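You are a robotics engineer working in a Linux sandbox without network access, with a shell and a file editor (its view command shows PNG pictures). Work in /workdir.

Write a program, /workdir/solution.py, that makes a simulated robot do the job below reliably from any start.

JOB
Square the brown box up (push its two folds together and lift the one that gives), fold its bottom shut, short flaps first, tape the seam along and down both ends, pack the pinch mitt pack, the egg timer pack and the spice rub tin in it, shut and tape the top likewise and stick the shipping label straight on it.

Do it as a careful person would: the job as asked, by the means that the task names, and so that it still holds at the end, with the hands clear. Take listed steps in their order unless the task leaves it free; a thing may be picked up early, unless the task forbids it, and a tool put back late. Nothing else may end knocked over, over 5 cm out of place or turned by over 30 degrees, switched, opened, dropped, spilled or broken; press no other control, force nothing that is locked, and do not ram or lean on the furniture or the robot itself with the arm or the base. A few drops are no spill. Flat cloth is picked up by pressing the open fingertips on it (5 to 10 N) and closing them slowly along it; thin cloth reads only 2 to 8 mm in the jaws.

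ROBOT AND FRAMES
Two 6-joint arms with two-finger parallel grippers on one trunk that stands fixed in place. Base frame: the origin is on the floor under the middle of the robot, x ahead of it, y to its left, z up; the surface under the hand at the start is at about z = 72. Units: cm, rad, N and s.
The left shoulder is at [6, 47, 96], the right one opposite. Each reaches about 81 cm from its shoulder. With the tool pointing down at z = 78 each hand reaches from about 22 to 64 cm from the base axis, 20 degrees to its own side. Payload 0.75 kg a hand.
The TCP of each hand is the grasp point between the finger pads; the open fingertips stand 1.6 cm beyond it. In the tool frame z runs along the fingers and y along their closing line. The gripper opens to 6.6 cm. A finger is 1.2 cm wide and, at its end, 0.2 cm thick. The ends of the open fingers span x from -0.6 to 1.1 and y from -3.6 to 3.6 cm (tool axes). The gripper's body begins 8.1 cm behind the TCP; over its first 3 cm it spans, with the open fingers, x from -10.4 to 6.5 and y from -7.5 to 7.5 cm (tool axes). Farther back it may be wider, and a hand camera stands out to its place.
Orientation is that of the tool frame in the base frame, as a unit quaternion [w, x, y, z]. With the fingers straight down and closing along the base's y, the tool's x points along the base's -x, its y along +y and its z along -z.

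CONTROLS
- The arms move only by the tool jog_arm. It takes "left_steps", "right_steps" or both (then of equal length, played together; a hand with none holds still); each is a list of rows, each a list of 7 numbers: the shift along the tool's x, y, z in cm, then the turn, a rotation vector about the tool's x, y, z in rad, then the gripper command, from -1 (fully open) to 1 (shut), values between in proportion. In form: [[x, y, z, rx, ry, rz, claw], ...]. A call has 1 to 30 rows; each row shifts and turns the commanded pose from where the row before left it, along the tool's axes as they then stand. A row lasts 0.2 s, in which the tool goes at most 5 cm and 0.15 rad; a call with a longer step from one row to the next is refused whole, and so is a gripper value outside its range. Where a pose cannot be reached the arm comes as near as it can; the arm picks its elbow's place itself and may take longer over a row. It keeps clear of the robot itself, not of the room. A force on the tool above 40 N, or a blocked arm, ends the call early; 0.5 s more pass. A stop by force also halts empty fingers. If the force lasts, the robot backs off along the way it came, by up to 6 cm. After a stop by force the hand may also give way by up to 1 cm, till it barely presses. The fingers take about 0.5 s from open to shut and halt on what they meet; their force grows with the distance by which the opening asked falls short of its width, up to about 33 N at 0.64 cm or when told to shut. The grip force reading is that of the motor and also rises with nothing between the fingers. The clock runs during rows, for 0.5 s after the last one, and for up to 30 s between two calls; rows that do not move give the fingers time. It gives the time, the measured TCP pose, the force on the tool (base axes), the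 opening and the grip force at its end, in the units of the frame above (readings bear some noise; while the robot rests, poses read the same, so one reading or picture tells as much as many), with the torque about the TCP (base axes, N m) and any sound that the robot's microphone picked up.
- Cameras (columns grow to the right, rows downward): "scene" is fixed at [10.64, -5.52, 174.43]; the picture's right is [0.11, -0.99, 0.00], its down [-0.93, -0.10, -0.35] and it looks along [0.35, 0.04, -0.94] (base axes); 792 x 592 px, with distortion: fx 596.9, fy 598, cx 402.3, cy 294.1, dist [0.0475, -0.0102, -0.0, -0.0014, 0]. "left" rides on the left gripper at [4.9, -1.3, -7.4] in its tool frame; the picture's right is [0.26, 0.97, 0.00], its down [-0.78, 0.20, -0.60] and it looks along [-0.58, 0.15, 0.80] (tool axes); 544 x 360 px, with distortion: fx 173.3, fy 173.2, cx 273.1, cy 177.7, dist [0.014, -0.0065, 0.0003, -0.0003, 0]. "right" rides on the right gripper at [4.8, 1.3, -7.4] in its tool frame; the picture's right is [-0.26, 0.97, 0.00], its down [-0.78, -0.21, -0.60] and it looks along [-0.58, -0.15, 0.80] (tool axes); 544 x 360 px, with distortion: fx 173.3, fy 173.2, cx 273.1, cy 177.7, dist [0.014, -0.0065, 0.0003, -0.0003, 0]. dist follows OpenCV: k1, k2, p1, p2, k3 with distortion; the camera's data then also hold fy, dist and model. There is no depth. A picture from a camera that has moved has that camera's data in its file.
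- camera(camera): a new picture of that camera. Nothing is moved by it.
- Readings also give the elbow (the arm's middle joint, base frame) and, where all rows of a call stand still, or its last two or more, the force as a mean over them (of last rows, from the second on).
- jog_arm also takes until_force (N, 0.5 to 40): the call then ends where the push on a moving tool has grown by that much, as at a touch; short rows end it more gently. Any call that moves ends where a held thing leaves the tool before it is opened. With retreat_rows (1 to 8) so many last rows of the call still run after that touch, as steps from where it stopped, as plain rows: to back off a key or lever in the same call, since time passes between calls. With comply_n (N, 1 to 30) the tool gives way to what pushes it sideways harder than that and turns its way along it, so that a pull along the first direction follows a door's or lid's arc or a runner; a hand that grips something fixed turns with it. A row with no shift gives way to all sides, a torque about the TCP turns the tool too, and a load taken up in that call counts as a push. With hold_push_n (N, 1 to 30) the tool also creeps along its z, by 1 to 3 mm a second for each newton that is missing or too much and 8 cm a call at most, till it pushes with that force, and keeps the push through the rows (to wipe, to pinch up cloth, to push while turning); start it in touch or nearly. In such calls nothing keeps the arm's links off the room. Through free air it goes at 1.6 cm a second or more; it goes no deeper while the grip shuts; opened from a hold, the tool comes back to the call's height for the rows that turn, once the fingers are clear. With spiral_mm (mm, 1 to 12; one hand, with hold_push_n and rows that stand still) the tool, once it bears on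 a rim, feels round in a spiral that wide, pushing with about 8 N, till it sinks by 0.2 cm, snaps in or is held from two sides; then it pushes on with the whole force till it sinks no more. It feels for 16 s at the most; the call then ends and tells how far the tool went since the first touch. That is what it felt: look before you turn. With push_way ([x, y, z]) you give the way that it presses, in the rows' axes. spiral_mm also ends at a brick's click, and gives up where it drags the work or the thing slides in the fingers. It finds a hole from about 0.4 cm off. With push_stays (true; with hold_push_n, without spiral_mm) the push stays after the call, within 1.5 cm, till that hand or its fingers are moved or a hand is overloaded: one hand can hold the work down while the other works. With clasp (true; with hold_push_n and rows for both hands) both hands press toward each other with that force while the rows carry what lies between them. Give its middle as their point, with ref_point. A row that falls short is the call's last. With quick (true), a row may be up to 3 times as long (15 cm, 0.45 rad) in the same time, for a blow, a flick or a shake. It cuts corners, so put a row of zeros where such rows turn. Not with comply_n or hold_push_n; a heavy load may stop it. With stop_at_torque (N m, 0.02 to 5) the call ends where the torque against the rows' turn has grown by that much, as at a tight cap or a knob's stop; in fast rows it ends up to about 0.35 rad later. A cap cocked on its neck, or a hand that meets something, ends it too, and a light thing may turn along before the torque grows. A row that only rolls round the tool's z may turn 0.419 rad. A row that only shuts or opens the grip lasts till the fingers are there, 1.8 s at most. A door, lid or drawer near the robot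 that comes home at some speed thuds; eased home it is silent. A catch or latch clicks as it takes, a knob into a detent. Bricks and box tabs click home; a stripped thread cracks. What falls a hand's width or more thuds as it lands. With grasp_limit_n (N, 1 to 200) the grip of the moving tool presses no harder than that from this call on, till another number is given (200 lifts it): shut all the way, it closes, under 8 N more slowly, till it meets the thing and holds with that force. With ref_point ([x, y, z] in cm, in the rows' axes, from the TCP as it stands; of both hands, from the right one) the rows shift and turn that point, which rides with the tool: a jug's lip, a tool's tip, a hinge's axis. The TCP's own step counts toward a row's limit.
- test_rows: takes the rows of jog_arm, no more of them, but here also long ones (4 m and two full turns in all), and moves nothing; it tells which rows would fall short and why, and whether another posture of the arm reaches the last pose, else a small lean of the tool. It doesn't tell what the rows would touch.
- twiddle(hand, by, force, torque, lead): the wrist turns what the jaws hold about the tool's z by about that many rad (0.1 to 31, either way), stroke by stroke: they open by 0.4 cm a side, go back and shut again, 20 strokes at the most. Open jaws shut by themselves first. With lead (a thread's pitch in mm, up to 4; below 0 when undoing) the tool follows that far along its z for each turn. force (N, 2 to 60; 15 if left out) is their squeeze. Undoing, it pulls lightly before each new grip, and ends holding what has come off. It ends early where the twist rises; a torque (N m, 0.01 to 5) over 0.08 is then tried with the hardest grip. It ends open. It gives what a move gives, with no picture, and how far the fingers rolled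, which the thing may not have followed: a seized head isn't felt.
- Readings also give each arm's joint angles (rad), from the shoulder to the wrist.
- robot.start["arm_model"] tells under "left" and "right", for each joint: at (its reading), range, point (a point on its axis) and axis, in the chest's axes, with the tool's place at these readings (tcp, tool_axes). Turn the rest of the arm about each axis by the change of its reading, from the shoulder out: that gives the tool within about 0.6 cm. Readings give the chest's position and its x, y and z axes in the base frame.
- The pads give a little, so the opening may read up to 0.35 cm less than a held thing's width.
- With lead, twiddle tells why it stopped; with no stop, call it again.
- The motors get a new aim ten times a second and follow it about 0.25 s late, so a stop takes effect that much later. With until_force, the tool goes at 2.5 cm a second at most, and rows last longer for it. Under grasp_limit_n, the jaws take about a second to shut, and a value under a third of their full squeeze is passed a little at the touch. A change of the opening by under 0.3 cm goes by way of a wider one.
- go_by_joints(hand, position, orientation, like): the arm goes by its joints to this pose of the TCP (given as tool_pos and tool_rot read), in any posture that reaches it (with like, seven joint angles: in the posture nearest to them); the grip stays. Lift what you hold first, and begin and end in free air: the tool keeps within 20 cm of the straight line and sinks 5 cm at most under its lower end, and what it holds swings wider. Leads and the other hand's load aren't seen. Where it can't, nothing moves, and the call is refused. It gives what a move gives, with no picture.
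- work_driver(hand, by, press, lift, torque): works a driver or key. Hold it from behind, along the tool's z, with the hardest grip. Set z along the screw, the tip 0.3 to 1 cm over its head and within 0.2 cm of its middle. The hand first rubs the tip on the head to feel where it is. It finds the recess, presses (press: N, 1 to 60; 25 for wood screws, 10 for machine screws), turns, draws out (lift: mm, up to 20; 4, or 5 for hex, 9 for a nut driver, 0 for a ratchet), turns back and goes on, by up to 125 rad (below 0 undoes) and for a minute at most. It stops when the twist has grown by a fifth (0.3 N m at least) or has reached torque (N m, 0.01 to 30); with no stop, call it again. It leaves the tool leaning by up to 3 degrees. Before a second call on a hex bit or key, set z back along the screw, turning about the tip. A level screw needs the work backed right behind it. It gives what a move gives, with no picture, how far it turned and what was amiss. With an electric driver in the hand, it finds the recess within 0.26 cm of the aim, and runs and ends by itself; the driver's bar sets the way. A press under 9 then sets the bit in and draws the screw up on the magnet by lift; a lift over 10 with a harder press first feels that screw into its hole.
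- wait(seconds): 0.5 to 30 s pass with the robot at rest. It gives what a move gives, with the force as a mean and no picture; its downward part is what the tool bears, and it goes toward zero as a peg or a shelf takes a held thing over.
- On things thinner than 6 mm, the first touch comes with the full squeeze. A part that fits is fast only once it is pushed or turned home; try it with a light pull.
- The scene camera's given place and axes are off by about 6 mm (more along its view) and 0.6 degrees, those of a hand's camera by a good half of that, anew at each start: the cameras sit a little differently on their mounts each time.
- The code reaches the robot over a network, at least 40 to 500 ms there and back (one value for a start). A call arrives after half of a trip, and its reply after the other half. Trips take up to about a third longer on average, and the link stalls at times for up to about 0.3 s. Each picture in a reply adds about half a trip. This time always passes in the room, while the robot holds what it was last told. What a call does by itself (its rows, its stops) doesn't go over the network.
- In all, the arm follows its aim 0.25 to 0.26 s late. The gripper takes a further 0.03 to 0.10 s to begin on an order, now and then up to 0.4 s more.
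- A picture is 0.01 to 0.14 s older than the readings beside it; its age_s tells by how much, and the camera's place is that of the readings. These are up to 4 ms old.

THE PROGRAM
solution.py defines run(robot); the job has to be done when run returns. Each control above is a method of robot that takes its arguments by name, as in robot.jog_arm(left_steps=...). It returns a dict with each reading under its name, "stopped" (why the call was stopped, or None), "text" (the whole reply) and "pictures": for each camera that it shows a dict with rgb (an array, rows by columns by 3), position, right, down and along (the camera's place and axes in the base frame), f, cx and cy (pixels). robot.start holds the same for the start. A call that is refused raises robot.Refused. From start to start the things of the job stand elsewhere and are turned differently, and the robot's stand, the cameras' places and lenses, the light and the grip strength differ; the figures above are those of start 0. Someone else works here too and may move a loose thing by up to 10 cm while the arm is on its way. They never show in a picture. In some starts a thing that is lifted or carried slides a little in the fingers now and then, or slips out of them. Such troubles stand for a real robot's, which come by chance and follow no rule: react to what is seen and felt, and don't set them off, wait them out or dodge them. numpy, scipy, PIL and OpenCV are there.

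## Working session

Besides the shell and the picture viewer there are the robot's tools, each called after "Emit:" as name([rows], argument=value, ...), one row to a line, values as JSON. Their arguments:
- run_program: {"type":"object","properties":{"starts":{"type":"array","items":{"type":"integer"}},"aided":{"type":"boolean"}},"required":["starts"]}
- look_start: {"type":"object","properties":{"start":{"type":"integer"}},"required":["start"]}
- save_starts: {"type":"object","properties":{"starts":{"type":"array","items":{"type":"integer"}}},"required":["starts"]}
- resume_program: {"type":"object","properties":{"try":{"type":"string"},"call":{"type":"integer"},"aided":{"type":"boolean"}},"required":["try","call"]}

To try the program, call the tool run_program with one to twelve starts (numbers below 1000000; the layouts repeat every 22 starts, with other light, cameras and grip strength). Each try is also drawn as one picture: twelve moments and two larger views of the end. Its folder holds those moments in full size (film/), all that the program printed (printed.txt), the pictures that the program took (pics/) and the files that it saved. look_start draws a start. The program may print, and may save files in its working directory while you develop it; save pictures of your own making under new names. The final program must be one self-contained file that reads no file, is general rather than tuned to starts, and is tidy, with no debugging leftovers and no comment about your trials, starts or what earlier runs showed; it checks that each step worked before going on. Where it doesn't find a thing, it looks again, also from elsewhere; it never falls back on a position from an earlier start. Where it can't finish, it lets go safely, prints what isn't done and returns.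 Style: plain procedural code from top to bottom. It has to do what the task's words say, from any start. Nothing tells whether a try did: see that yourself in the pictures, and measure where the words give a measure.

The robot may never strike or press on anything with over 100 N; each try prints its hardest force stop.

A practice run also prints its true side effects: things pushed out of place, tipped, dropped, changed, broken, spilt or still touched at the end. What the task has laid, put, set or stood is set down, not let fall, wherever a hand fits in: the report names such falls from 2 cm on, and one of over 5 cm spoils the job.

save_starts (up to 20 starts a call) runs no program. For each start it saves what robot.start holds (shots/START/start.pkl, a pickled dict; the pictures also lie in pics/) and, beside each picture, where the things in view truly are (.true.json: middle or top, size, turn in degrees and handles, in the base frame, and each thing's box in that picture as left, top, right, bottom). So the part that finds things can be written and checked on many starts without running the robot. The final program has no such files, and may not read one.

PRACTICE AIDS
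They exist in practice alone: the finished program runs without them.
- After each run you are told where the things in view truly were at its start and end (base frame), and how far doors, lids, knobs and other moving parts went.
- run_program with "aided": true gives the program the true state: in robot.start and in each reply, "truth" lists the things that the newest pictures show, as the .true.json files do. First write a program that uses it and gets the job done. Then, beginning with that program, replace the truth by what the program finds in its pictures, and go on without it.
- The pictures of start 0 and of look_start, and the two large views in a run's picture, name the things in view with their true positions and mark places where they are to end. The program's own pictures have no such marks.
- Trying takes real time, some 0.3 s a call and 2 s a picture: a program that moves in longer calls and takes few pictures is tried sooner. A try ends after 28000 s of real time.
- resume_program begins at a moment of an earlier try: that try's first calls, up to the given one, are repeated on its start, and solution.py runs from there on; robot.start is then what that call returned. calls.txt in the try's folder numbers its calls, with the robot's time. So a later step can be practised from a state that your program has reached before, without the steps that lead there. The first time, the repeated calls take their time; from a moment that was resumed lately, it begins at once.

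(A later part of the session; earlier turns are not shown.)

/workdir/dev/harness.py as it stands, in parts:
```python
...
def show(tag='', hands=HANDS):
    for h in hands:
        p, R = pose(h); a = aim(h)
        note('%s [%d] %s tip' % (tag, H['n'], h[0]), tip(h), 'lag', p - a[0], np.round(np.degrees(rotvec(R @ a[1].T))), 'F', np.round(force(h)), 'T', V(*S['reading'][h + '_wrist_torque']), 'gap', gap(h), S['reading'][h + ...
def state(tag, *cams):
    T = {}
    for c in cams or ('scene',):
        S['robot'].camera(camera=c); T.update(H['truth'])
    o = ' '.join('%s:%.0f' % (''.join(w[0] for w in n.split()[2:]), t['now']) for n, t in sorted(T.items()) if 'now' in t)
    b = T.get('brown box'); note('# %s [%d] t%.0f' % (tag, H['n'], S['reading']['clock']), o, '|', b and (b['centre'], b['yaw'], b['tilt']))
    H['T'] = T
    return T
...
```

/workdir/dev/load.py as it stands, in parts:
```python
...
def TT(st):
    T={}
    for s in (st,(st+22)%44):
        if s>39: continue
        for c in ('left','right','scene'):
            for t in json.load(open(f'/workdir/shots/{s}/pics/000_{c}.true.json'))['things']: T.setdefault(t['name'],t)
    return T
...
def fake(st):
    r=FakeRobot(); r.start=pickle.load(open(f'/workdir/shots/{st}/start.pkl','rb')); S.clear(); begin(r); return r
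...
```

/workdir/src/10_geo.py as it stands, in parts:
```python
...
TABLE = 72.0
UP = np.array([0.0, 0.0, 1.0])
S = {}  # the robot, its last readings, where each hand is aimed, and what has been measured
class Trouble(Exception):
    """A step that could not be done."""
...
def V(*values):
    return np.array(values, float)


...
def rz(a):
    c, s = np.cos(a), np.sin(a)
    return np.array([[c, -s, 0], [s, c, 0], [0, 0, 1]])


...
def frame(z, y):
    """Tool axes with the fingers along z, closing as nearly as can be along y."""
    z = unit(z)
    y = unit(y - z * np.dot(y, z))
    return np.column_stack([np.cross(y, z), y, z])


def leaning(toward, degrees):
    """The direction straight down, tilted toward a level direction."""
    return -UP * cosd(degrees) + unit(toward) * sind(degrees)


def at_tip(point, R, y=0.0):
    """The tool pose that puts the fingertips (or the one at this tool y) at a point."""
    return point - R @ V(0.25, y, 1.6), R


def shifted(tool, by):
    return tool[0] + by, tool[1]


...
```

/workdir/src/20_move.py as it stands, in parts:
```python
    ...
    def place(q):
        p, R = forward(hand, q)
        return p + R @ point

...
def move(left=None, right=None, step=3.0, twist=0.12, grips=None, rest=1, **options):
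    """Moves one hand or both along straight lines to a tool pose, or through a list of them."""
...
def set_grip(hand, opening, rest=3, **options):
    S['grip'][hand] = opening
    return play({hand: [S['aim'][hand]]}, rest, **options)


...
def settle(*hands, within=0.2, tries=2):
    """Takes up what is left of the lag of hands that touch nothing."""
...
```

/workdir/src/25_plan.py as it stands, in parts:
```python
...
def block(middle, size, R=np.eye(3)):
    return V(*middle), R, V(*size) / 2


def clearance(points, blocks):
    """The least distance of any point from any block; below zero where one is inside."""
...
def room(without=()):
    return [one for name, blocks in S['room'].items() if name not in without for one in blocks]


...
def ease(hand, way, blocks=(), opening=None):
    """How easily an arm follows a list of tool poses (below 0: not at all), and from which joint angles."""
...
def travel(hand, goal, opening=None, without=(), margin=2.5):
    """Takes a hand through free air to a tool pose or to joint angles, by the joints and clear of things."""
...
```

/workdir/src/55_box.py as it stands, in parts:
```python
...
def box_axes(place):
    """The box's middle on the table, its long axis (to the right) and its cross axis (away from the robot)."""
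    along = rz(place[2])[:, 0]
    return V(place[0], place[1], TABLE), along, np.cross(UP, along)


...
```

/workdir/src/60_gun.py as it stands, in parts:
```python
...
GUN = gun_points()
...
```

```bash
cd /workdir && cat dev/e7.py && cat dev/t21.py && ls runs | tail -5 && ls runs/062_start3 && cat shots/3/pics/000_scene.true.json
```

```text
def experiment():
    o, ex = V(*S['flat'][:2], TABLE), rz(S['flat'][2])[:, 0]; ey = np.cross(UP, ex)
    RR = aim('right')[1]; hinge = o + ex * 11.4 + UP * 0.4
    def arc(a0, a1, r=15.8, R=None):
        move(right=[at_tip(hinge + r * (ex * cosd(a) + UP * sind(a)), RR if R is None else R) for a in np.linspace(a0, a1, int(abs(a1 - a0) / 5) + 1)], step=0.8); show('arc%d' % a1, ['right']); state('arc%d' % a1)
    state('a', 'scene', 'right')
    move(left=[shifted(aim('left'), -ex * 3 + UP * 5), shifted(aim('left'), -ex * 18 + UP * 10)], step=1.5); state('left away')
    arc(100, 120, 15.6); arc(120, 135, 15.6); arc(135, 150, 15.6); state('b', 'scene', 'right')
    arc(150, 120, 16.2); arc(120, 90, 16.6); arc(90, 60, 17.5); arc(60, 40, 17.5); S['reading'] = S['robot'].wait(seconds=10); state('free')
exec(open('/workdir/dev/load.py').read())
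note=print
fake(3); print(GRIP)
def report(name,way):
    rows=[way[0]]+straight({'right':way[0]},{'right':way},3,0.12)['right']
    for q in joints_for('right',way[0]):
        path=follow('right',rows,q)
        if path is None: 
            n=len(rows)
            while n>1 and follow('right',rows[:n],q) is None: n-=1
            print(name,'fails at',n,len(rows),q,follow('right',rows[:n],q)[-1]); continue
        P=np.array(path); print(name,P.min(0),P.max(0),'bench %.1f'%path_clearance('right',path,S['room']['bench']),'end',P[-1])
S['grip']['right']=2.2
for m,h in ((V(42.2,-50.3,74.9),-7),(V(41.9,-45.5,74.9),-17),(V(41,-40,74.9),15),(V(36,-55,74.9),0)):
    G0=rz(np.radians(h)); way=roll_over(m+G0@GRIP,G0); way.append((way[-1][0] + UP * 17 + G0[:, 0] * 6, upright(np.radians(h) + np.pi, 20) @ GUN_TO_TOOL)); report('pick',way)
S['held']['right'] = (GUN - GRIP) @ GUN_TO_TOOL
for place in (V(38,-12,-0.07),V(36,-11,0),V(38,-17,0),V(38,-12,0.2)):
  for L in (40,55):
    middle,along,across=box_axes(place)
    def gun(a, z, lean): return gun_tool(middle - along * a + UP * (18.5 + z), upright(place[2] + np.pi, lean))
    report('%s %d'%(place,L),[gun(-16,-5,5),gun(-13.6,1.2,10),gun(-2,1.2,15),gun(13.6,1.2,L),gun(13.6,-6,L),gun(17,-5,20)])
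058_start3
059_start3
060_start3
061_start3
062_start3
225_scene.pkl
225_scene.png
227_scene.pkl
227_scene.png
229_scene.pkl
229_scene.png
231_scene.pkl
231_scene.png
233_scene.pkl
233_scene.png
235_scene.pkl
235_scene.png
244_scene.pkl
244_scene.png
246_scene.pkl
246_scene.png
248_scene.pkl
248_scene.png
250_scene.pkl
250_scene.png
252_scene.pkl
252_scene.png
254_scene.pkl
254_scene.png
calls.txt
cp_end.pkl
cp_laid.pkl
cp_up.pkl
data.pkl
film
film.png
log.txt
pics
printed.txt
solution.py
{"time_s": 0.0, "things": [{"name": "brown box", "centre": [39.9, -10.8, 72.2], "size": [24.0, 10.1, 0.4], "yaw": -73.0, "tilt": 0, "foot_top_z": [72.0, 72.3]}, {"name": "pinch mitt pack", "centre": [47.4, 15.0, 74.4], "size": [10.5, 5.2, 4.0], "yaw": 37.0, "tilt": 0, "foot_top_z": [72.4, 76.4], "box": [302, 266, 366, 318]}, {"name": "brown box inside", "top": [35.6, -12.2, 80.3], "size": [22.8, 14.8], "yaw": -73.0}, {"name": "egg timer pack", "centre": [41.5, 21.8, 74.2], "size": [7.5, 5.0, 3.6], "yaw": 41.0, "tilt": 0, "foot_top_z": [72.4, 76.0], "box": [259, 263, 311, 304]}, {"name": "spice rub tin", "centre": [35.5, 28.8, 74.4], "size": [5.6, 5.6, 4.0], "yaw": 41.0, "tilt": 0, "foot_top_z": [72.4, 76.4], "box": [219, 256, 255, 290]}, {"name": "shipping label", "centre": [66.6, 18.4, 79.5], "size": [7.6, 11.4, 0.0], "yaw": -83.0, "tilt": 0, "foot_top_z": [79.4, 79.6], "box": [394, 228, 475, 250]}, {"name": "brown box left bottom flap", "centre": [30.3, -9.6, 72.8], "handles": [[28.0, -13.0, 72.9]], "moves": "turns", "axis": [0.3, -0.95, 0.03], "pivot": [34.2, -8.4, 72.8], "now": 0.0, "shut_open": [90.0, 0.0], "box": [210, 363, 341, 435]}, {"name": "prize tray", "centre": [41.5, 21.8, 72.4], "size": [17.0, 29.0, 0.8], "yaw": 41.0, "tilt": 0, "foot_top_z": [72.0, 72.8], "box": [181, 264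, 388, 331]}, {"name": "brown box left wall", "centre": [38.7, -7.0, 72.8], "moves": "turns", "axis": [-0.95, -0.3, 0.0], "pivot": [41.1, -14.6, 72.9], "now": 2.0, "shut_open": [90.0, 0.0], "box": [264, 342, 402, 408]}, {"name": "brown box front bottom flap", "centre": [31.2, -13.6, 72.2], "handles": [[26.9, -10.8, 72.2]], "moves": "turns", "axis": [-0.3, 0.95, 0.0], "pivot": [35.0, -12.4, 72.2], "now": 0.0, "shut_open": [90.0, 0.0], "box": [207, 386, 335, 478]}, {"name": "brown box left top flap", "centre": [47.0, -4.4, 72.8], "handles": [[50.1, -3.4, 72.8]], "moves": "turns", "axis": [-0.3, 0.95, -0.03], "pivot": [43.1, -5.6, 72.8], "now": 0.0, "shut_open": [90.0, 0.0], "box": [325, 326, 446, 380]}, {"name": "brown box front top flap", "centre": [48.6, -8.1, 72.2], "handles": [[51.7, -7.1, 72.2]], "moves": "turns", "axis": [0.3, -0.95, 0.0], "pivot": [44.7, -9.3, 72.2], "now": 0.0, "shut_open": [90.0, 0.0], "box": [406, 363, 444, 380]}, {"name": "brown box back bottom flap", "centre": [35.9, -28.8, 73.1], "handles": [[34.0, -33.5, 73.1]], "moves": "turns", "axis": [0.3, -0.95, 0.0], "pivot": [39.8, -27.6, 73.1], "now": 0.0, "shut_open": [90.0, 0.0], "box": [282, 409, 501, 555]}, {"name": "brown box back wall", "centre": [44.7, -26.1, 73.1], "moves": "turns", "axis": [-0.95, -0.3, 0.0], "pivot": [48.2, -37.5, 72.9], "now": 178.0, "shut_open": [90.0, 0.0], "box": [339, 379, 570, 515]}, {"name": "brown box back top flap", "centre": [53.4, -23.4, 73.1], "handles": [[56.4, -22.4, 73.1]], "moves": "turns", "axis": [-0.3, 0.95, 0.0], "pivot": [49.5, -24.6, 73.1], "now": 0.0, "shut_open": [90.0, 0.0], "box": [407, 360, 610, 467]}, {"name": "brown box right bottom flap", "centre": [37.5, -32.5, 72.5], "handles": [[33.7, -31.1, 72.4]], "moves": "turns", "axis": [-0.3, 0.95, -0.03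], "pivot": [41.4, -31.3, 72.5], "now": -0.0, "shut_open": [90.0, 0.0], "box": [331, 475, 503, 556]}]}
```

```bash
cd /workdir && ls runs/062_start3/film && cat dev/mont.py && cat dev/e6.py && cat dev/tapehead.py && python3 dev/mont.py 2 1 runs/062_start3/254_scene.png start0/pics/000_scene.png
```

```text
00_435s.png
01_459s.png
02_516s.png
03_537s.png
04_543s.png
05_546s.png
06_552s.png
07_578s.png
08_584s.png
09_587s.png
10_595s.png
11_595s.png
import cv2,sys,numpy as np
# usage: mont.py cols scale files...
cols=int(sys.argv[1]); sc=float(sys.argv[2])
import glob,os
if os.path.exists('/workdir/view/v.png'): os.remove('/workdir/view/v.png')
fs=[g+('@'+a.split('@')[1] if '@' in a else '') for a in sys.argv[3:] for g in sorted(glob.glob(a.split('@')[0]))]
ims=[]
for f in fs:
    crop=None
    if '@' in f: f,c=f.split('@'); crop=list(map(int,c.split(',')))
    im=cv2.imread(f)
    if crop: im=im[crop[1]:crop[3],crop[0]:crop[2]]
    im=cv2.resize(im,None,fx=sc,fy=sc,interpolation=cv2.INTER_CUBIC if sc>1 else cv2.INTER_AREA)
    cv2.putText(im,f.split('/')[-1][:-4],(3,12),0,0.45,(0,255,255),1); ims.append(im)
H=max(i.shape[0] for i in ims);W=max(i.shape[1] for i in ims)
rows=(len(ims)+cols-1)//cols
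o=np.zeros((rows*H,cols*W,3),np.uint8)
for k,i in enumerate(ims): o[k//cols*H:k//cols*H+i.shape[0],k%cols*W:k%cols*W+i.shape[1]]=i
cv2.imwrite('/workdir/view/v.png',o)
def square_try(o, ex):
    ey = np.cross(UP, ex)
    RL, RR = frame(leaning(ex, 19), np.cross(UP, ex)), frame(leaning(-ex, 27), np.cross(UP, -ex))
    L0 = o - ex * 13.5; R0 = o + ex * 29.5
    travel('right', at_tip(R0 + UP * 6, RR), 3.0); travel('left', at_tip(L0 + UP * 6, RL), 3.0); show('up')
    move(left=at_tip(L0 + UP * 1.5, RL), right=at_tip(R0 + UP * 1.5, RR), step=1.5); settle(*HANDS); show('low')
    move(left=at_tip(L0 - UP * 0.1, RL), right=at_tip(R0 - UP * 0.0, RR), step=0.4, rest=2); show('touch')
    zl, zr = [UP * (tip(h)[2] - TABLE + d) for h, d in zip(HANDS, (0.25, 0.4))]
    move(left=at_tip(L0 + zl, RL), right=at_tip(R0 + zr, RR), step=0.4, rest=2); show('hover')
    move(left=at_tip(o - ex * 12.4 + zl, RL), right=at_tip(o + ex * 28.2 + zr, RR), step=0.5); show('push'); state('push', 'scene', 'left', 'right')
    for d in (1, 2, 3):
        move(right=at_tip(o + ex * (28.2 - d) + zr + UP * (d - 1) * 0.7, RR), step=0.3); show('push%d' % d); state('push')
    hinge = o + ex * 12 + UP * 0.4
    move(right=at_tip(hinge + 14.5 * (ex * cosd(20) + UP * sind(20)), RR), step=0.5); show('20'); state('20')
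    for a0, a1 in ((20, 40), (40, 70), (70, 85), (85, 100)):
        move(right=[at_tip(hinge + 15.6 * (ex * cosd(a) + UP * sind(a)), RR) for a in np.arange(a0 + 5, a1 + 1, 5)], step=0.7); show('arc%d' % a1)
        state('arc%d' % a1)
        if a1 == 40:
            checkpoint('a40')
            move(left=at_tip(o - ex * 12.6 + zl + UP * 0.3, frame(leaning(ex, 50), np.cross(UP, ex)))); show('lean'); state('lean')
    checkpoint('open')
    move(right=shifted(aim('right'), ex * 3), step=1); state('back3')
    move(right=shifted(aim('right'), ex * 3), step=1); state('back6')
    move(right=shifted(aim('right'), ex * 8 + UP * 6), step=1); state('back')
    S['robot'].wait(seconds=10); state('wait')
def experiment():
    square_try(V(*S['flat'][:2], TABLE), rz(S['flat'][2])[:, 0])
def boxblock(place, h=26.4): S['room']['box'] = [block((*place[:2], 72 + h / 2), (24.8, 16.8, h), rz(place[2]))]
def experiment():
    place = V(37.95, -11.85, np.radians(-4)); top = 18.5
    middle, along, across = box_axes(place)
    def gun(a, z, lean, fa=0, fz=0, tilt=0, yaw=0):
        p = middle - along * a + UP * (top + z + 0.2) + across * 1.4
        return pressing('right', gun_tool(p, turn(UP, yaw) @ turn(along, tilt) @ upright(place[2] + np.pi, lean)), p, -along * fa + UP * fz)
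    def go(*ways, cams=(), step=0.5, **k):
        r = move(right=[gun(*w) for w in ways], step=step, twist=0.06, **k); p, R = pose('right')
        roller = p + R @ GUN_TO_TOOL @ (ROLLER - S['gun grip']) - middle
        note(str(ways[-1]), r or '', '[%d] roller a %.2f z %.2f y %.2f' % (H['n'], -roller @ along, roller[2] - top, roller @ across), 'F', force('right').round(), 'T', V(*S['reading']['right_wrist_torque']), gap('right'))
        if cams: state("", *cams)
        return -roller @ along, roller[2] - top
    def inspect():
        boxblock(place, 18.5); move(left=shifted(aim('left'), across * 8 + UP * 10), step=2); move(right=shifted(aim('right'), V(14, -22, 3)), step=2)
        travel('left', pointing('left', V(16, 0, 96), middle - along * 12.4 + UP * 14, 0), 6.6); state('look', 'left', 'scene')
    def truth(tag=''):
        T = state(tag); t = T.get('red tape gun'); p, R = pose('right'); G = R @ GUN_TO_TOOL.T
        if t:
            lean = np.degrees(np.arccos(-G[2, 0])); hd = np.degrees(np.arctan2(G[1, 0], G[0, 0])); b = np.degrees(place[2])
            note('    gun off', V(*t['centre']) - (p - G @ S['gun grip']), 'tilt', t['tilt'], 'side true %.1f model %.1f' % (np.degrees(sind(t['yaw'] - b) * sind(lean)), np.degrees(sind(hd - b) * sind(lean))))
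```

View /workdir/view/v.png

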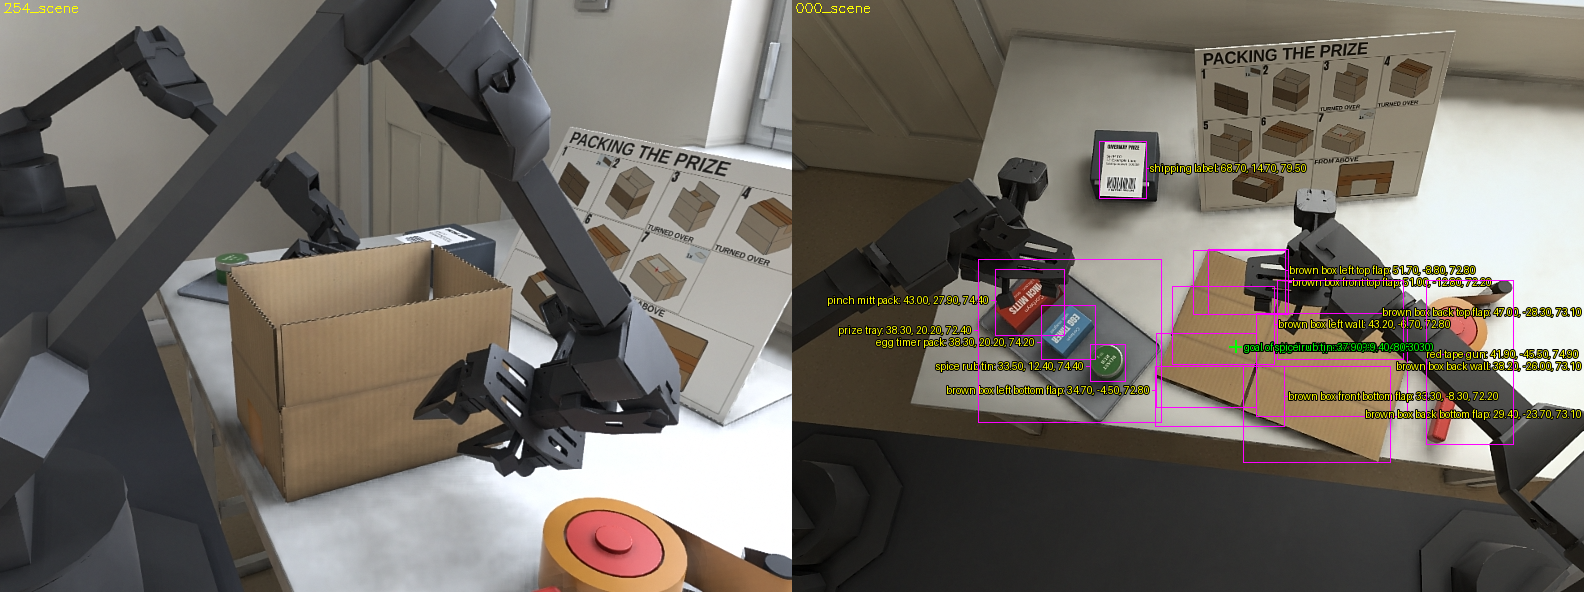

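```bash
cd /workdir && cat > src/65_pack.py <<'EOF'


# ---------------------------------------------------------------- packing
# A thing's place is x, y, the heading of its long side and the height of its foot.

SIZES = {'spice rub tin': V(5.6, 5.6, 4.0), 'egg timer pack': V(7.5, 5.0, 3.6), 'pinch mitt pack': V(10.5, 5.2, 4.0)}
# Where each goes: how far across the box, how high, and the hand's lean. They stay clear of the short flaps' swing.
BERTHS = {'spice rub tin': (-4.2, 0.8, 28), 'egg timer pack': (3.6, 0.8, 27), 'pinch mitt pack': (-0.7, 4.8, 8)}


def note_thing(name, place):
    S['room'][name] = [block((place[0], place[1], place[3] + SIZES[name][2] / 2), SIZES[name], rz(place[2]))]


def thing_grasp(name, place, lean):
    """The tool pose that holds a thing by its long sides, the hand leaning toward the thing's heading."""
    toward = rz(place[2])[:, 0]
    return at_tip(V(place[0], place[1], place[3] + SIZES[name][2] - 2.1), frame(leaning(-toward, lean), np.cross(toward, UP)))


def from_above(tool, height=9):
    return [shifted(tool, UP * height), tool]


def turns_of(name):
    """The turns after which a thing has the same outline."""
    return np.radians(range(0, 360, 30) if name == 'spice rub tin' else (0, 180))


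def best_grasp(hand, name, place, leans):
    """The ease, the turn and the lean of the best way for a hand to take a thing."""
    blocks = room([name])
    return max((ease(hand, from_above(thing_grasp(name, place + V(0, 0, by, 0), lean)), blocks, 6.6)[0] - 0.002 * abs(lean), by, lean)
               for by in turns_of(name) for lean in leans)


def take_thing(hand, name, place, leans):
    """Picks a thing up. Returns the lean of the hand."""
    score, by, lean = best_grasp(hand, name, place, leans)
    if score <= 0:
        raise Trouble('the %s hand cannot get at the %s' % (hand, name))
    tool = thing_grasp(name, place + V(0, 0, by, 0), lean)
    travel(hand, ease(hand, from_above(tool), room([name]), 6.6)[1], 6.6)
    move(**{hand: shifted(tool, UP * 3.5)}, step=1.5)
    settle(hand, within=0.12)
    move(**{hand: tool}, step=1)
    show('at thing', [hand])
    set_grip(hand, 0)
    del S['room'][name]
    corners = V(*[(x, y, z) for x in (-0.5, 0.5) for y in (-0.5, 0.5) for z in (0, 1)]) * SIZES[name]
    S['held'][hand] = (corners @ rz(place[2]).T + place[[0, 1, 3]] - tool[0]) @ tool[1]
    move(**{hand: shifted(tool, UP * 8)}, step=1.5)
    show('lifted', [hand])
    return lean


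def set_thing(hand, name, place, lean, height=9):
    """Sets the held thing down, coming from a height."""
    way = from_above(thing_grasp(name, place + V(0, 0, 0, 0.15), lean), height)
    travel(hand, ease(hand, way)[1])
    settle(hand)
    move(**{hand: shifted(way[1], UP * 1.5)}, step=1.5)
    move(**{hand: way[1]}, step=0.5)
    show('set', [hand]); state('set', 'scene', hand)
    del S['held'][hand]
    set_grip(hand, 6.6)
    move(**{hand: way[0]}, step=1.5)


def relay_place(name, place, tray):
    """A free place where the left hand can set a thing down and the right can take it, and the left hand's lean."""
    blocks, radius = room([name]), np.linalg.norm(SIZES[name][:2]) / 2
    leans = {lean: best_grasp('left', name, place, [lean])[0] for lean in (0, 15, 30, 42, -15)}
    best = (0, None, None)
    for x, y in sorted(((x, y) for x in range(30, 49, 3) for y in range(-12, 13, 3)), key=lambda p: np.hypot(p[0] - 34, p[1])):
        outside = (np.abs((V(x, y, 0) - V(*tray[:2], 0)) @ rz(tray[2]))[:2] - TRAY / 2).max()
        spot = V(x, y, 0, TABLE + (0.4 if outside < 0 else 0))
        if abs(outside) < radius + 1.2 or clearance(V(x, y, TABLE + 3)[None], room([name, 'table', 'tray'])) < radius + 2:
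            continue
        right = [ease('right', from_above(thing_grasp(name, spot + V(0, 0, by, 0), BERTHS[name][2])), blocks, 6.6)[0]
                 for by in np.radians(range(0, 360, 30))]
        for k in range(12):
            fits = max(right[(k + round(by / np.radians(30))) % 12] for by in turns_of(name))
            for lean, picks in leans.items():
                if min(fits, picks) > best[0] + 0.03:
                    there = spot + V(0, 0, np.radians(30 * k), 0)
                    score = min(fits, picks, ease('left', from_above(thing_grasp(name, there, lean)), blocks, 6.6)[0])
                    best = max(best, (score, there, lean), key=lambda entry: entry[0])
        if best[0] > 0.7:
            break
    note('   relay', name, best)
    if best[1] is None:
        raise Trouble('there is no place to pass the %s on' % name)
    return best[1:]


def berth(name, box):
    """A thing's place in the box. The hand leans toward the box's middle."""
    middle, _, across = box_axes(box)
    side, height, _ = BERTHS[name]
    return V(*(middle + across * side)[:2], box[2] - np.sign(side) * np.pi / 2, TABLE + height)


TRAY = V(17, 29)
EOF
cat > dev/t22.py <<'EOF'
exec(open('/workdir/dev/load.py').read())
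note=lambda *a:None
def boxblock(place, size=(24.8, 16.8, 18.7)): S['room']['box'] = [block(V(*place[:2], 72 + size[2] / 2), size, rz(place[2]))]
for st in range(22):
    fake(st); T=TT(st)
    if not all(n in T for n in list(SIZES)+['prize tray']): print(st,'missing',[n for n in list(SIZES)+['prize tray'] if n not in T]); continue
    t=T['prize tray']; tray=V(*t['centre'][:2],np.radians(t['yaw']))
    S['room']['tray']=[block((*tray[:2],72.0),(17,29,1.0),rz(tray[2]))]
    corners=V(*[(x,y,0) for x in (-8.5,8.5) for y in (-14.5,14.5)])@rz(tray[2]).T+V(*tray[:2],0)
    box=V(38,min(-15,corners[:,1].min()-11),0); boxblock(box)
    P={n:V(*T[n]['centre'][:2],np.radians(T[n]['yaw']),72.4) for n in SIZES}
    for n in P: note_thing(n,P[n])
    out='%d box y %.0f tray %s'%(st,box[1],V(*tray[:2],t['yaw']).round()); t0=time.time()
    for n in P:
        d=best_grasp('right',n,P[n],[BERTHS[n][2]])[0]
        if d>0.5: out+=' | direct %.1f'%d
        else:
            try:
                sp,lean=relay_place(n,P[n],tray)
                out+=' | %s h%.0f l%d (%.1f %.1f %.1f)'%(sp[[0,1]].astype(int),np.degrees(sp[2]),lean,best_grasp('left',n,P[n],[lean])[0],ease('left',from_above(thing_grasp(n,sp,lean)),room([n]),6.6)[0],best_grasp('right',n,sp,[BERTHS[n][2]])[0])
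            except Trouble as e: out+=' | NONE'
        del S['room'][n]
    print(out,'%.0fs'%(time.time()-t0),['%.1f'%ease('right',from_above(thing_grasp(n,berth(n,box),BERTHS[n][2]),21-BERTHS[n][1]))[0] for n in P])
EOF
python3 dev/t22.py
```

```text
0 box y -15 tray [ 38.  20. 148.] | direct 0.7 | [36 12] h60 l0 (0.7 0.7 0.5) | NONE 0s ['1.0', '1.0', '1.0']
1 box y -15 tray [ 39.  27. -36.] | [33  3] h0 l0 (0.9 0.9 0.7) | [33  3] h0 l0 (0.7 0.7 0.5) | [33  3] h0 l0 (0.9 0.9 0.9) 1s ['1.0', '1.0', '1.0']
2 box y -15 tray [ 39.  26. -22.] | [33  3] h0 l0 (0.9 0.9 0.7) | [33  3] h0 l0 (0.7 0.7 0.5) | [33  3] h0 l0 (0.9 0.9 0.9) 1s ['1.0', '1.0', '1.0']
3 box y -15 tray [42. 22. 41.] | [33  3] h0 l0 (0.9 0.9 0.7) | [33  3] h0 l0 (0.7 0.7 0.5) | [33  3] h0 l0 (0.9 0.9 0.9) 1s ['1.0', '1.0', '1.0']
4 box y -15 tray [39. 24. 21.] | [30  6] h0 l0 (0.9 1.0 0.7) | [30  6] h90 l0 (0.7 0.8 0.5) | [30  3] h0 l0 (0.9 1.0 0.9) 1s ['1.0', '1.0', '1.0']
5 box y -15 tray [42. 26. 36.] | [33  3] h0 l0 (0.9 0.9 0.7) | [33  3] h0 l0 (0.7 0.7 0.5) | [33  3] h0 l0 (0.9 0.9 0.9) 1s ['1.0', '1.0', '1.0']
6 box y -15 tray [44. 30. 81.] | [33  3] h0 l0 (0.9 0.9 0.7) | [33  3] h0 l0 (0.7 0.7 0.5) | [33  3] h0 l0 (0.9 0.9 0.9) 1s ['1.0', '1.0', '1.0']
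7 box y -15 tray [43. 23. 38.] | [33  3] h0 l0 (0.9 0.9 0.7) | [33  3] h0 l0 (0.7 0.7 0.5) | [33  3] h0 l0 (0.9 0.9 0.9) 1s ['1.0', '1.0', '1.0']
8 box y -15 tray [41. 22. 23.] | [33  3] h0 l0 (0.9 0.9 0.7) | [33  3] h0 l0 (0.7 0.7 0.5) | [30  3] h0 l0 (0.9 1.0 0.9) 0s ['1.0', '1.0', '1.0']
9 box y -15 tray [44. 15. -4.] | [30 12] h0 l0 (0.9 1.0 0.7) | NONE | NONE 0s ['1.0', '1.0', '1.0']
10 box y -15 tray [ 39.  18. 140.] | direct 0.7 | [33 12] h60 l0 (0.7 0.7 0.5) | NONE 0s ['1.0', '1.0', '1.0']
11 box y -15 tray [ 45.  18. -91.] | [33  3] h0 l0 (0.9 0.9 0.7) | [33  3] h0 l0 (0.7 0.7 0.5) | NONE 0s ['1.0', '1.0', '1.0']
12 box y -15 tray [  40.   24. -144.] | [33  3] h0 l0 (0.9 0.9 0.7) | [33  3] h0 l0 (0.7 0.7 0.5) | [33  3] h0 l0 (0.9 0.9 0.9) 1s ['1.0', '1.0', '1.0']
13 box y -15 tray [ 42.  17. -98.] | [33  3] h0 l0 (0.9 0.9 0.7) | [33  3] h0 l0 (0.7 0.7 0.5) | NONE 0s ['1.0', '1.0', '1.0']
14 box y -15 tray [ 38.  13. 133.] | direct 0.7 | [33  6] h0 l0 (0.7 0.7 0.5) | NONE 0s ['1.0', '1.0', '1.0']
15 missing ['prize tray']
16 box y -15 tray [ 42.  19. -29.] | [33  0] h30 l30 (0.7 0.8 0.6) | [33  0] h150 l42 (0.3 0.4 0.5) | NONE 0s ['1.0', '1.0', '1.0']
17 box y -15 tray [ 44.  11. -91.] | NONE | NONE | NONE 0s ['1.0', '1.0', '1.0']
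18 box y -15 tray [ 46.  20. 174.] | [30  6] h0 l0 (0.9 1.0 0.7) | [30  6] h90 l0 (0.7 0.8 0.5) | NONE 0s ['1.0', '1.0', '1.0']
19 box y -15 tray [41. 23. 12.] | [30  6] h0 l0 (0.9 1.0 0.7) | [30  6] h90 l0 (0.7 0.8 0.5) | NONE 0s ['1.0', '1.0', '1.0']
20 box y -18 tray [34.  9. 14.] | NONE | [33 12] h60 l0 (0.7 0.7 0.5) | direct 0.8 0s ['1.0', '1.0', '1.0']
21 box y -15 tray [ 39.  14. 156.] | direct 0.7 | [36  6] h0 l0 (0.7 0.7 0.5) | NONE 0s ['1.0', '1.0', '1.0']
```

```bash
cd /workdir && cat > dev/t23.py <<'EOF'
exec(open('/workdir/dev/load.py').read())
for st in range(22):
    T=TT(st); o='%2d'%st
    b=T['brown box']; o+=' box %s %d'%(b['centre'][:2],b['yaw'])
    if 'red tape gun' in T:
        g=T['red tape gun']; G=rz(np.radians(g['yaw'])); P=GUN@G.T+V(*g['centre'])
        o+=' gun %s %d sz %s ymax %.0f'%(g['centre'][:2],g['yaw'],g['size'],P[:,1].max())
    for n in ('prize tray','shipping label'):
        if n in T: o+=' %s %s %d'%(n[:5],T[n]['centre'][:2],T[n]['yaw'])
    print(o, [ (n[:9],t.get('centre',[0,0])[:2],t.get('yaw')) for n,t in T.items() if not n.startswith(('brown','red tape','prize tray','shipping','egg','spice','pinch'))])
EOF
python3 dev/t23.py
```

```text
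 0 box [42.2, -10.5] -104 gun [41.9, -45.5] -17 sz [30.7, 12.5, 5.8] ymax -40 prize [38.3, 20.2] 148 shipp [68.7, 14.7] -86 []Traceback (most recent call last):
  File "/workdir/dev/t23.py", line 4, in <module>
    b=T['brown box']; o+=' box %s %d'%(b['centre'][:2],b['yaw'])
      ~^^^^^^^^^^^^^
KeyError: 'brown box'
```

```bash
cd /workdir && sed -i "s/b=T\['brown box'\]; o+=' box %s %d'%(b\['centre'\]\[:2\],b\['yaw'\])/b=T.get('brown box'); o+=' box %s %d'%(b['centre'][:2],b['yaw']) if b else ' nobox'/; s/ sz %s//; s/,g\['size'\]//" dev/t23.py && python3 dev/t23.py
```

```text
 0 box [42.2, -10.5] -104 gun [41.9, -45.5] -17 ymax -40 prize [38.3, 20.2] 148 shipp [68.7, 14.7] -86 []
 1 nobox prize [39.4, 26.6] -36 shipp [63.0, 20.2] -68 [('label fee', [65.4, 21.1], -68.0)]
 2 box [42.2, -13.0] -94 prize [39.0, 26.5] -22 shipp [63.4, 14.7] -59 [('label fee', [65.6, 16.0], -59.0)]
 3 box [39.9, -10.8] -73 prize [41.5, 21.8] 41 shipp [66.6, 18.4] -83 []
 4 box [37.0, -8.9] -95 prize [39.2, 23.6] 21 shipp [65.6, 20.1] -74 [('box leafl', [75.0, -16.2], -79.0), ('label fee', [68.1, 20.8], -74.0)]
 5 box [39.8, -8.2] -87 prize [41.8, 26.4] 36 shipp [63.7, 25.6] -73 [('label fee', [66.2, 26.4], -73.0)]
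 6 box [41.3, -8.5] -90 prize [43.6, 30.5] 81 shipp [64.7, 21.0] -90 [('label fee', [67.3, 21.0], -90.0)]
 7 box [42.1, -8.7] -81 gun [42.7, -43.7] 15 ymax -37 prize [42.6, 23.0] 38 shipp [66.0, 17.4] -78 []
 8 box [43.7, -8.9] -87 prize [40.7, 21.9] 23 shipp [67.0, 22.5] -112 [('box leafl', [68.8, -11.1], -87.0)]
 9 box [39.0, -17.0] -82 prize [44.1, 15.0] -4 shipp [63.0, 12.7] -72 [('label fee', [65.5, 13.5], -72.0)]
10 box [31.2, -16.4] -64 prize [39.4, 18.0] 140 shipp [61.3, 15.7] -102 [('box leafl', [67.7, -15.8], -92.0)]
11 box [39.1, -9.1] -92 prize [44.9, 18.2] -91 shipp [65.0, 18.5] -87 [('label fee', [67.5, 18.6], -87.0)]
12 box [47.3, -7.3] -91 prize [39.9, 24.0] -144 shipp [63.6, 13.2] -77 [('label fee', [66.1, 13.8], -77.0)]
13 box [44.0, -11.8] -112 prize [42.3, 16.8] -98 shipp [65.9, 12.0] -74 [('label fee', [68.3, 12.8], -74.0)]
14 box [36.0, -18.6] -66 prize [38.2, 12.7] 133 shipp [64.8, 7.6] -111 [('box leafl', [71.5, -29.9], -79.0)]
15 nobox shipp [64.7, 11.0] -90 []
16 box [37.9, -18.1] -86 prize [41.9, 19.2] -29 shipp [68.0, 13.5] -78 [('label fee', [70.5, 14.0], -78.0)]
17 box [38.9, -15.8] -63 prize [44.0, 11.1] -91 shipp [66.2, 19.0] -119 []
18 box [44.0, -8.6] -90 prize [46.0, 20.1] 174 shipp [62.2, 25.9] -85 []
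19 box [41.3, -13.5] -90 prize [41.2, 23.4] 12 shipp [64.7, 16.0] -90 [('label fee', [67.3, 16.0], -90.0)]
20 box [28.3, -30.8] -68 prize [34.5, 9.3] 14 shipp [53.8, 2.1] -79 [('label fee', [56.3, 2.6], -79.0)]
21 box [44.6, -20.9] -115 prize [38.8, 14.1] 156 shipp [64.4, 10.2] -74 [('label fee', [66.9, 10.9], -74.0)]
```

```bash
cd /workdir && python3 - <<'EOF'
import re
s=open('src/65_pack.py').read()
a=s.index('def relay_place'); b=s.index('def berth')
s=s[:a]+'''def relay_place(name, place):
    """A free place where the left hand can set a thing down and the right can take it, and the left hand's lean."""
    blocks = room([name])
    leans = {lean: best_grasp('left', name, place, [lean])[0] for lean in (0, 15, 30, 42, -15)}
    best = (0, None, None)
    for x, y in sorted(((x, y) for x in range(30, 49, 3) for y in range(-15, 13, 3)), key=lambda p: np.hypot(p[0] - 36, p[1] + 2)):
        for heading in np.radians(range(0, 360, 30)):
            spot = V(x, y, heading, TABLE)
            if clearance(thing_points(name, spot), room([name, 'table'])) < 1.5:
                continue
            takes = best_grasp('right', name, spot, [BERTHS[name][2]])[0]
            for lean, picks in leans.items():
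                if min(takes, picks) > best[0] + 0.03:
                    sets = ease('left', from_above(thing_grasp(name, spot, lean)), blocks, 6.6)[0]
                    best = max(best, (min(takes, picks, sets), spot, lean), key=lambda entry: entry[0])
        if best[0] > 0.48:
            break
    note('   relay', name, best)
    if best[1] is None:
        raise Trouble('there is no place to pass the %s on' % name)
    return best[1:]


'''+s[b:]
s=s.replace('''    corners = V(*[(x, y, z) for x in (-0.5, 0.5) for y in (-0.5, 0.5) for z in (0, 1)]) * SIZES[name]
    S['held'][hand] = (corners @ rz(place[2]).T + place[[0, 1, 3]] - tool[0]) @ tool[1]
''','''    S['held'][hand] = (thing_points(name, place) - tool[0]) @ tool[1]
''')
s=s.replace('''def thing_grasp(''','''def thing_points(name, place):
    grid = V(*[(x, y, z) for x in (-0.5, 0, 0.5) for y in (-0.5, 0, 0.5) for z in (0, 1)])
    return grid * SIZES[name] @ rz(place[2]).T + place[[0, 1, 3]]


def thing_grasp(''')
s=s.replace("TRAY = V(17, 29)\n","")
open('src/65_pack.py','w').write(s.rstrip()+'\n')
t=open('dev/t22.py').read()
t=t.replace("box=V(38,min(-15,corners[:,1].min()-11),0)","y0=T['brown box']['centre'][1] if 'brown box' in T else -9; box=V(38,max(y0-17,corners[:,1].min()-26),0)").replace("relay_place(n,P[n],tray)","relay_place(n,P[n])").replace("if d>0.5","if d>0.45")
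open('dev/t22.py','w').write(t)
EOF
python3 dev/t22.py
```

```text
0 box y -23 tray [ 38.  20. 148.] | direct 0.7 | [36 -3] h0 l-15 (0.6 0.7 0.5) | [36 -3] h0 l-15 (0.8 0.9 0.9) 0s ['1.0', '1.0', '1.0']
1 box y -16 tray [ 39.  27. -36.] | [36  0] h30 l15 (0.8 0.7 0.6) | [36  0] h150 l15 (0.6 0.7 0.5) | [36  3] h30 l0 (0.9 1.0 0.9) 1s ['1.0', '1.0', '1.0']
2 box y -16 tray [ 39.  26. -22.] | [36  0] h30 l15 (0.8 0.7 0.6) | [36  0] h150 l15 (0.6 0.7 0.5) | [36  3] h30 l0 (0.9 1.0 0.9) 1s ['1.0', '1.0', '1.0']
3 box y -21 tray [42. 22. 41.] | [36 -3] h0 l-15 (0.8 0.9 0.7) | [36 -3] h0 l-15 (0.6 0.7 0.5) | [36 -3] h0 l-15 (0.8 0.9 0.9) 1s ['1.0', '1.0', '1.0']
4 box y -19 tray [39. 24. 21.] | [36 -3] h240 l-15 (0.8 0.9 0.7) | [36 -3] h150 l15 (0.6 0.6 0.5) | [36  0] h0 l0 (0.9 0.9 0.9) 1s ['1.0', '1.0', '1.0']
5 box y -16 tray [42. 26. 36.] | [36  0] h30 l15 (0.8 0.8 0.6) | [36  0] h150 l15 (0.6 0.7 0.5) | [36  0] h60 l30 (0.7 0.8 0.6) 1s ['1.0', '1.0', '1.0']
6 box y -6 tray [44. 30. 81.] | NONE | NONE | NONE 2s ['0.4', '1.0', '1.0']
7 box y -20 tray [43. 23. 38.] | [36 -3] h90 l15 (0.8 0.7 0.7) | [36 -3] h150 l15 (0.6 0.7 0.5) | [36 -3] h240 l-15 (0.8 0.9 0.7) 1s ['1.0', '1.0', '1.0']
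8 box y -21 tray [41. 22. 23.] | [36 -3] h0 l-15 (0.8 0.9 0.7) | [36 -3] h0 l-15 (0.6 0.7 0.5) | [36 -3] h0 l-15 (0.8 0.9 0.9) 1s ['1.0', '1.0', '1.0']
9 box y -26 tray [44. 15. -4.] | [33 -3] h60 l0 (0.9 0.7 0.7) | [33 -3] h150 l0 (0.7 0.7 0.5) | [36 -3] h150 l15 (0.8 0.7 0.8) 0s ['1.0', '1.0', '1.0']
10 box y -25 tray [ 39.  18. 140.] | direct 0.7 | [36 -3] h0 l-15 (0.6 0.7 0.5) | [36 -3] h0 l-15 (0.8 0.9 0.9) 0s ['1.0', '1.0', '1.0']
11 box y -17 tray [ 45.  18. -91.] | [36  0] h30 l15 (0.8 0.8 0.6) | [36  0] h150 l15 (0.6 0.7 0.5) | [36  0] h60 l30 (0.7 0.8 0.7) 1s ['1.0', '1.0', '1.0']
12 box y -19 tray [  40.   24. -144.] | [36 -3] h240 l-15 (0.8 0.9 0.7) | [36 -3] h330 l-15 (0.6 0.6 0.5) | [36  0] h0 l0 (0.9 0.9 0.9) 1s ['1.0', '1.0', '1.0']
13 box y -20 tray [ 42.  17. -98.] | [36 -3] h90 l15 (0.8 0.7 0.7) | [36 -3] h150 l15 (0.6 0.7 0.5) | [36 -3] h240 l-15 (0.8 0.9 0.7) 1s ['1.0', '1.0', '1.0']
14 box y -29 tray [ 38.  13. 133.] | direct 0.7 | [39 -6] h120 l15 (0.6 0.6 0.5) | [30 -6] h150 l15 (0.8 0.9 0.9) 0s ['1.0', '1.0', '1.0']
15 missing ['prize tray']
16 box y -24 tray [ 42.  19. -29.] | [36 -3] h0 l-15 (0.8 0.9 0.7) | [36 -3] h0 l-15 (0.6 0.7 0.5) | [36 -3] h0 l-15 (0.8 0.9 0.9) 1s ['1.0', '1.0', '1.0']
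17 box y -24 tray [ 44.  11. -91.] | [36 -3] h0 l-15 (0.8 0.9 0.7) | [36 -3] h0 l-15 (0.6 0.7 0.5) | [36 -3] h0 l-15 (0.8 0.9 0.9) 0s ['1.0', '1.0', '1.0']
18 box y -21 tray [ 46.  20. 174.] | [36 -3] h0 l-15 (0.8 0.9 0.7) | [36 -3] h0 l-15 (0.6 0.7 0.5) | [36 -3] h0 l-15 (0.8 0.9 0.9) 1s ['1.0', '1.0', '1.0']
19 box y -19 tray [41. 23. 12.] | [36 -3] h240 l-15 (0.8 0.9 0.7) | [36 -3] h330 l-15 (0.6 0.5 0.5) | [36  0] h0 l0 (0.9 0.9 0.9) 1s ['1.0', '1.0', '1.0']
20 box y -33 tray [34.  9. 14.] | [42 -9] h120 l30 (0.7 0.7 0.7) | [ 36 -12] h120 l30 (0.5 0.6 0.5) | direct 0.8 1s ['1.0', '1.0', '1.0']
21 box y -29 tray [ 39.  14. 156.] | direct 0.7 | [36 -6] h150 l15 (0.6 0.7 0.5) | [36 -6] h150 l15 (0.8 0.8 0.9) 0s ['1.0', '1.0', '1.0']
```

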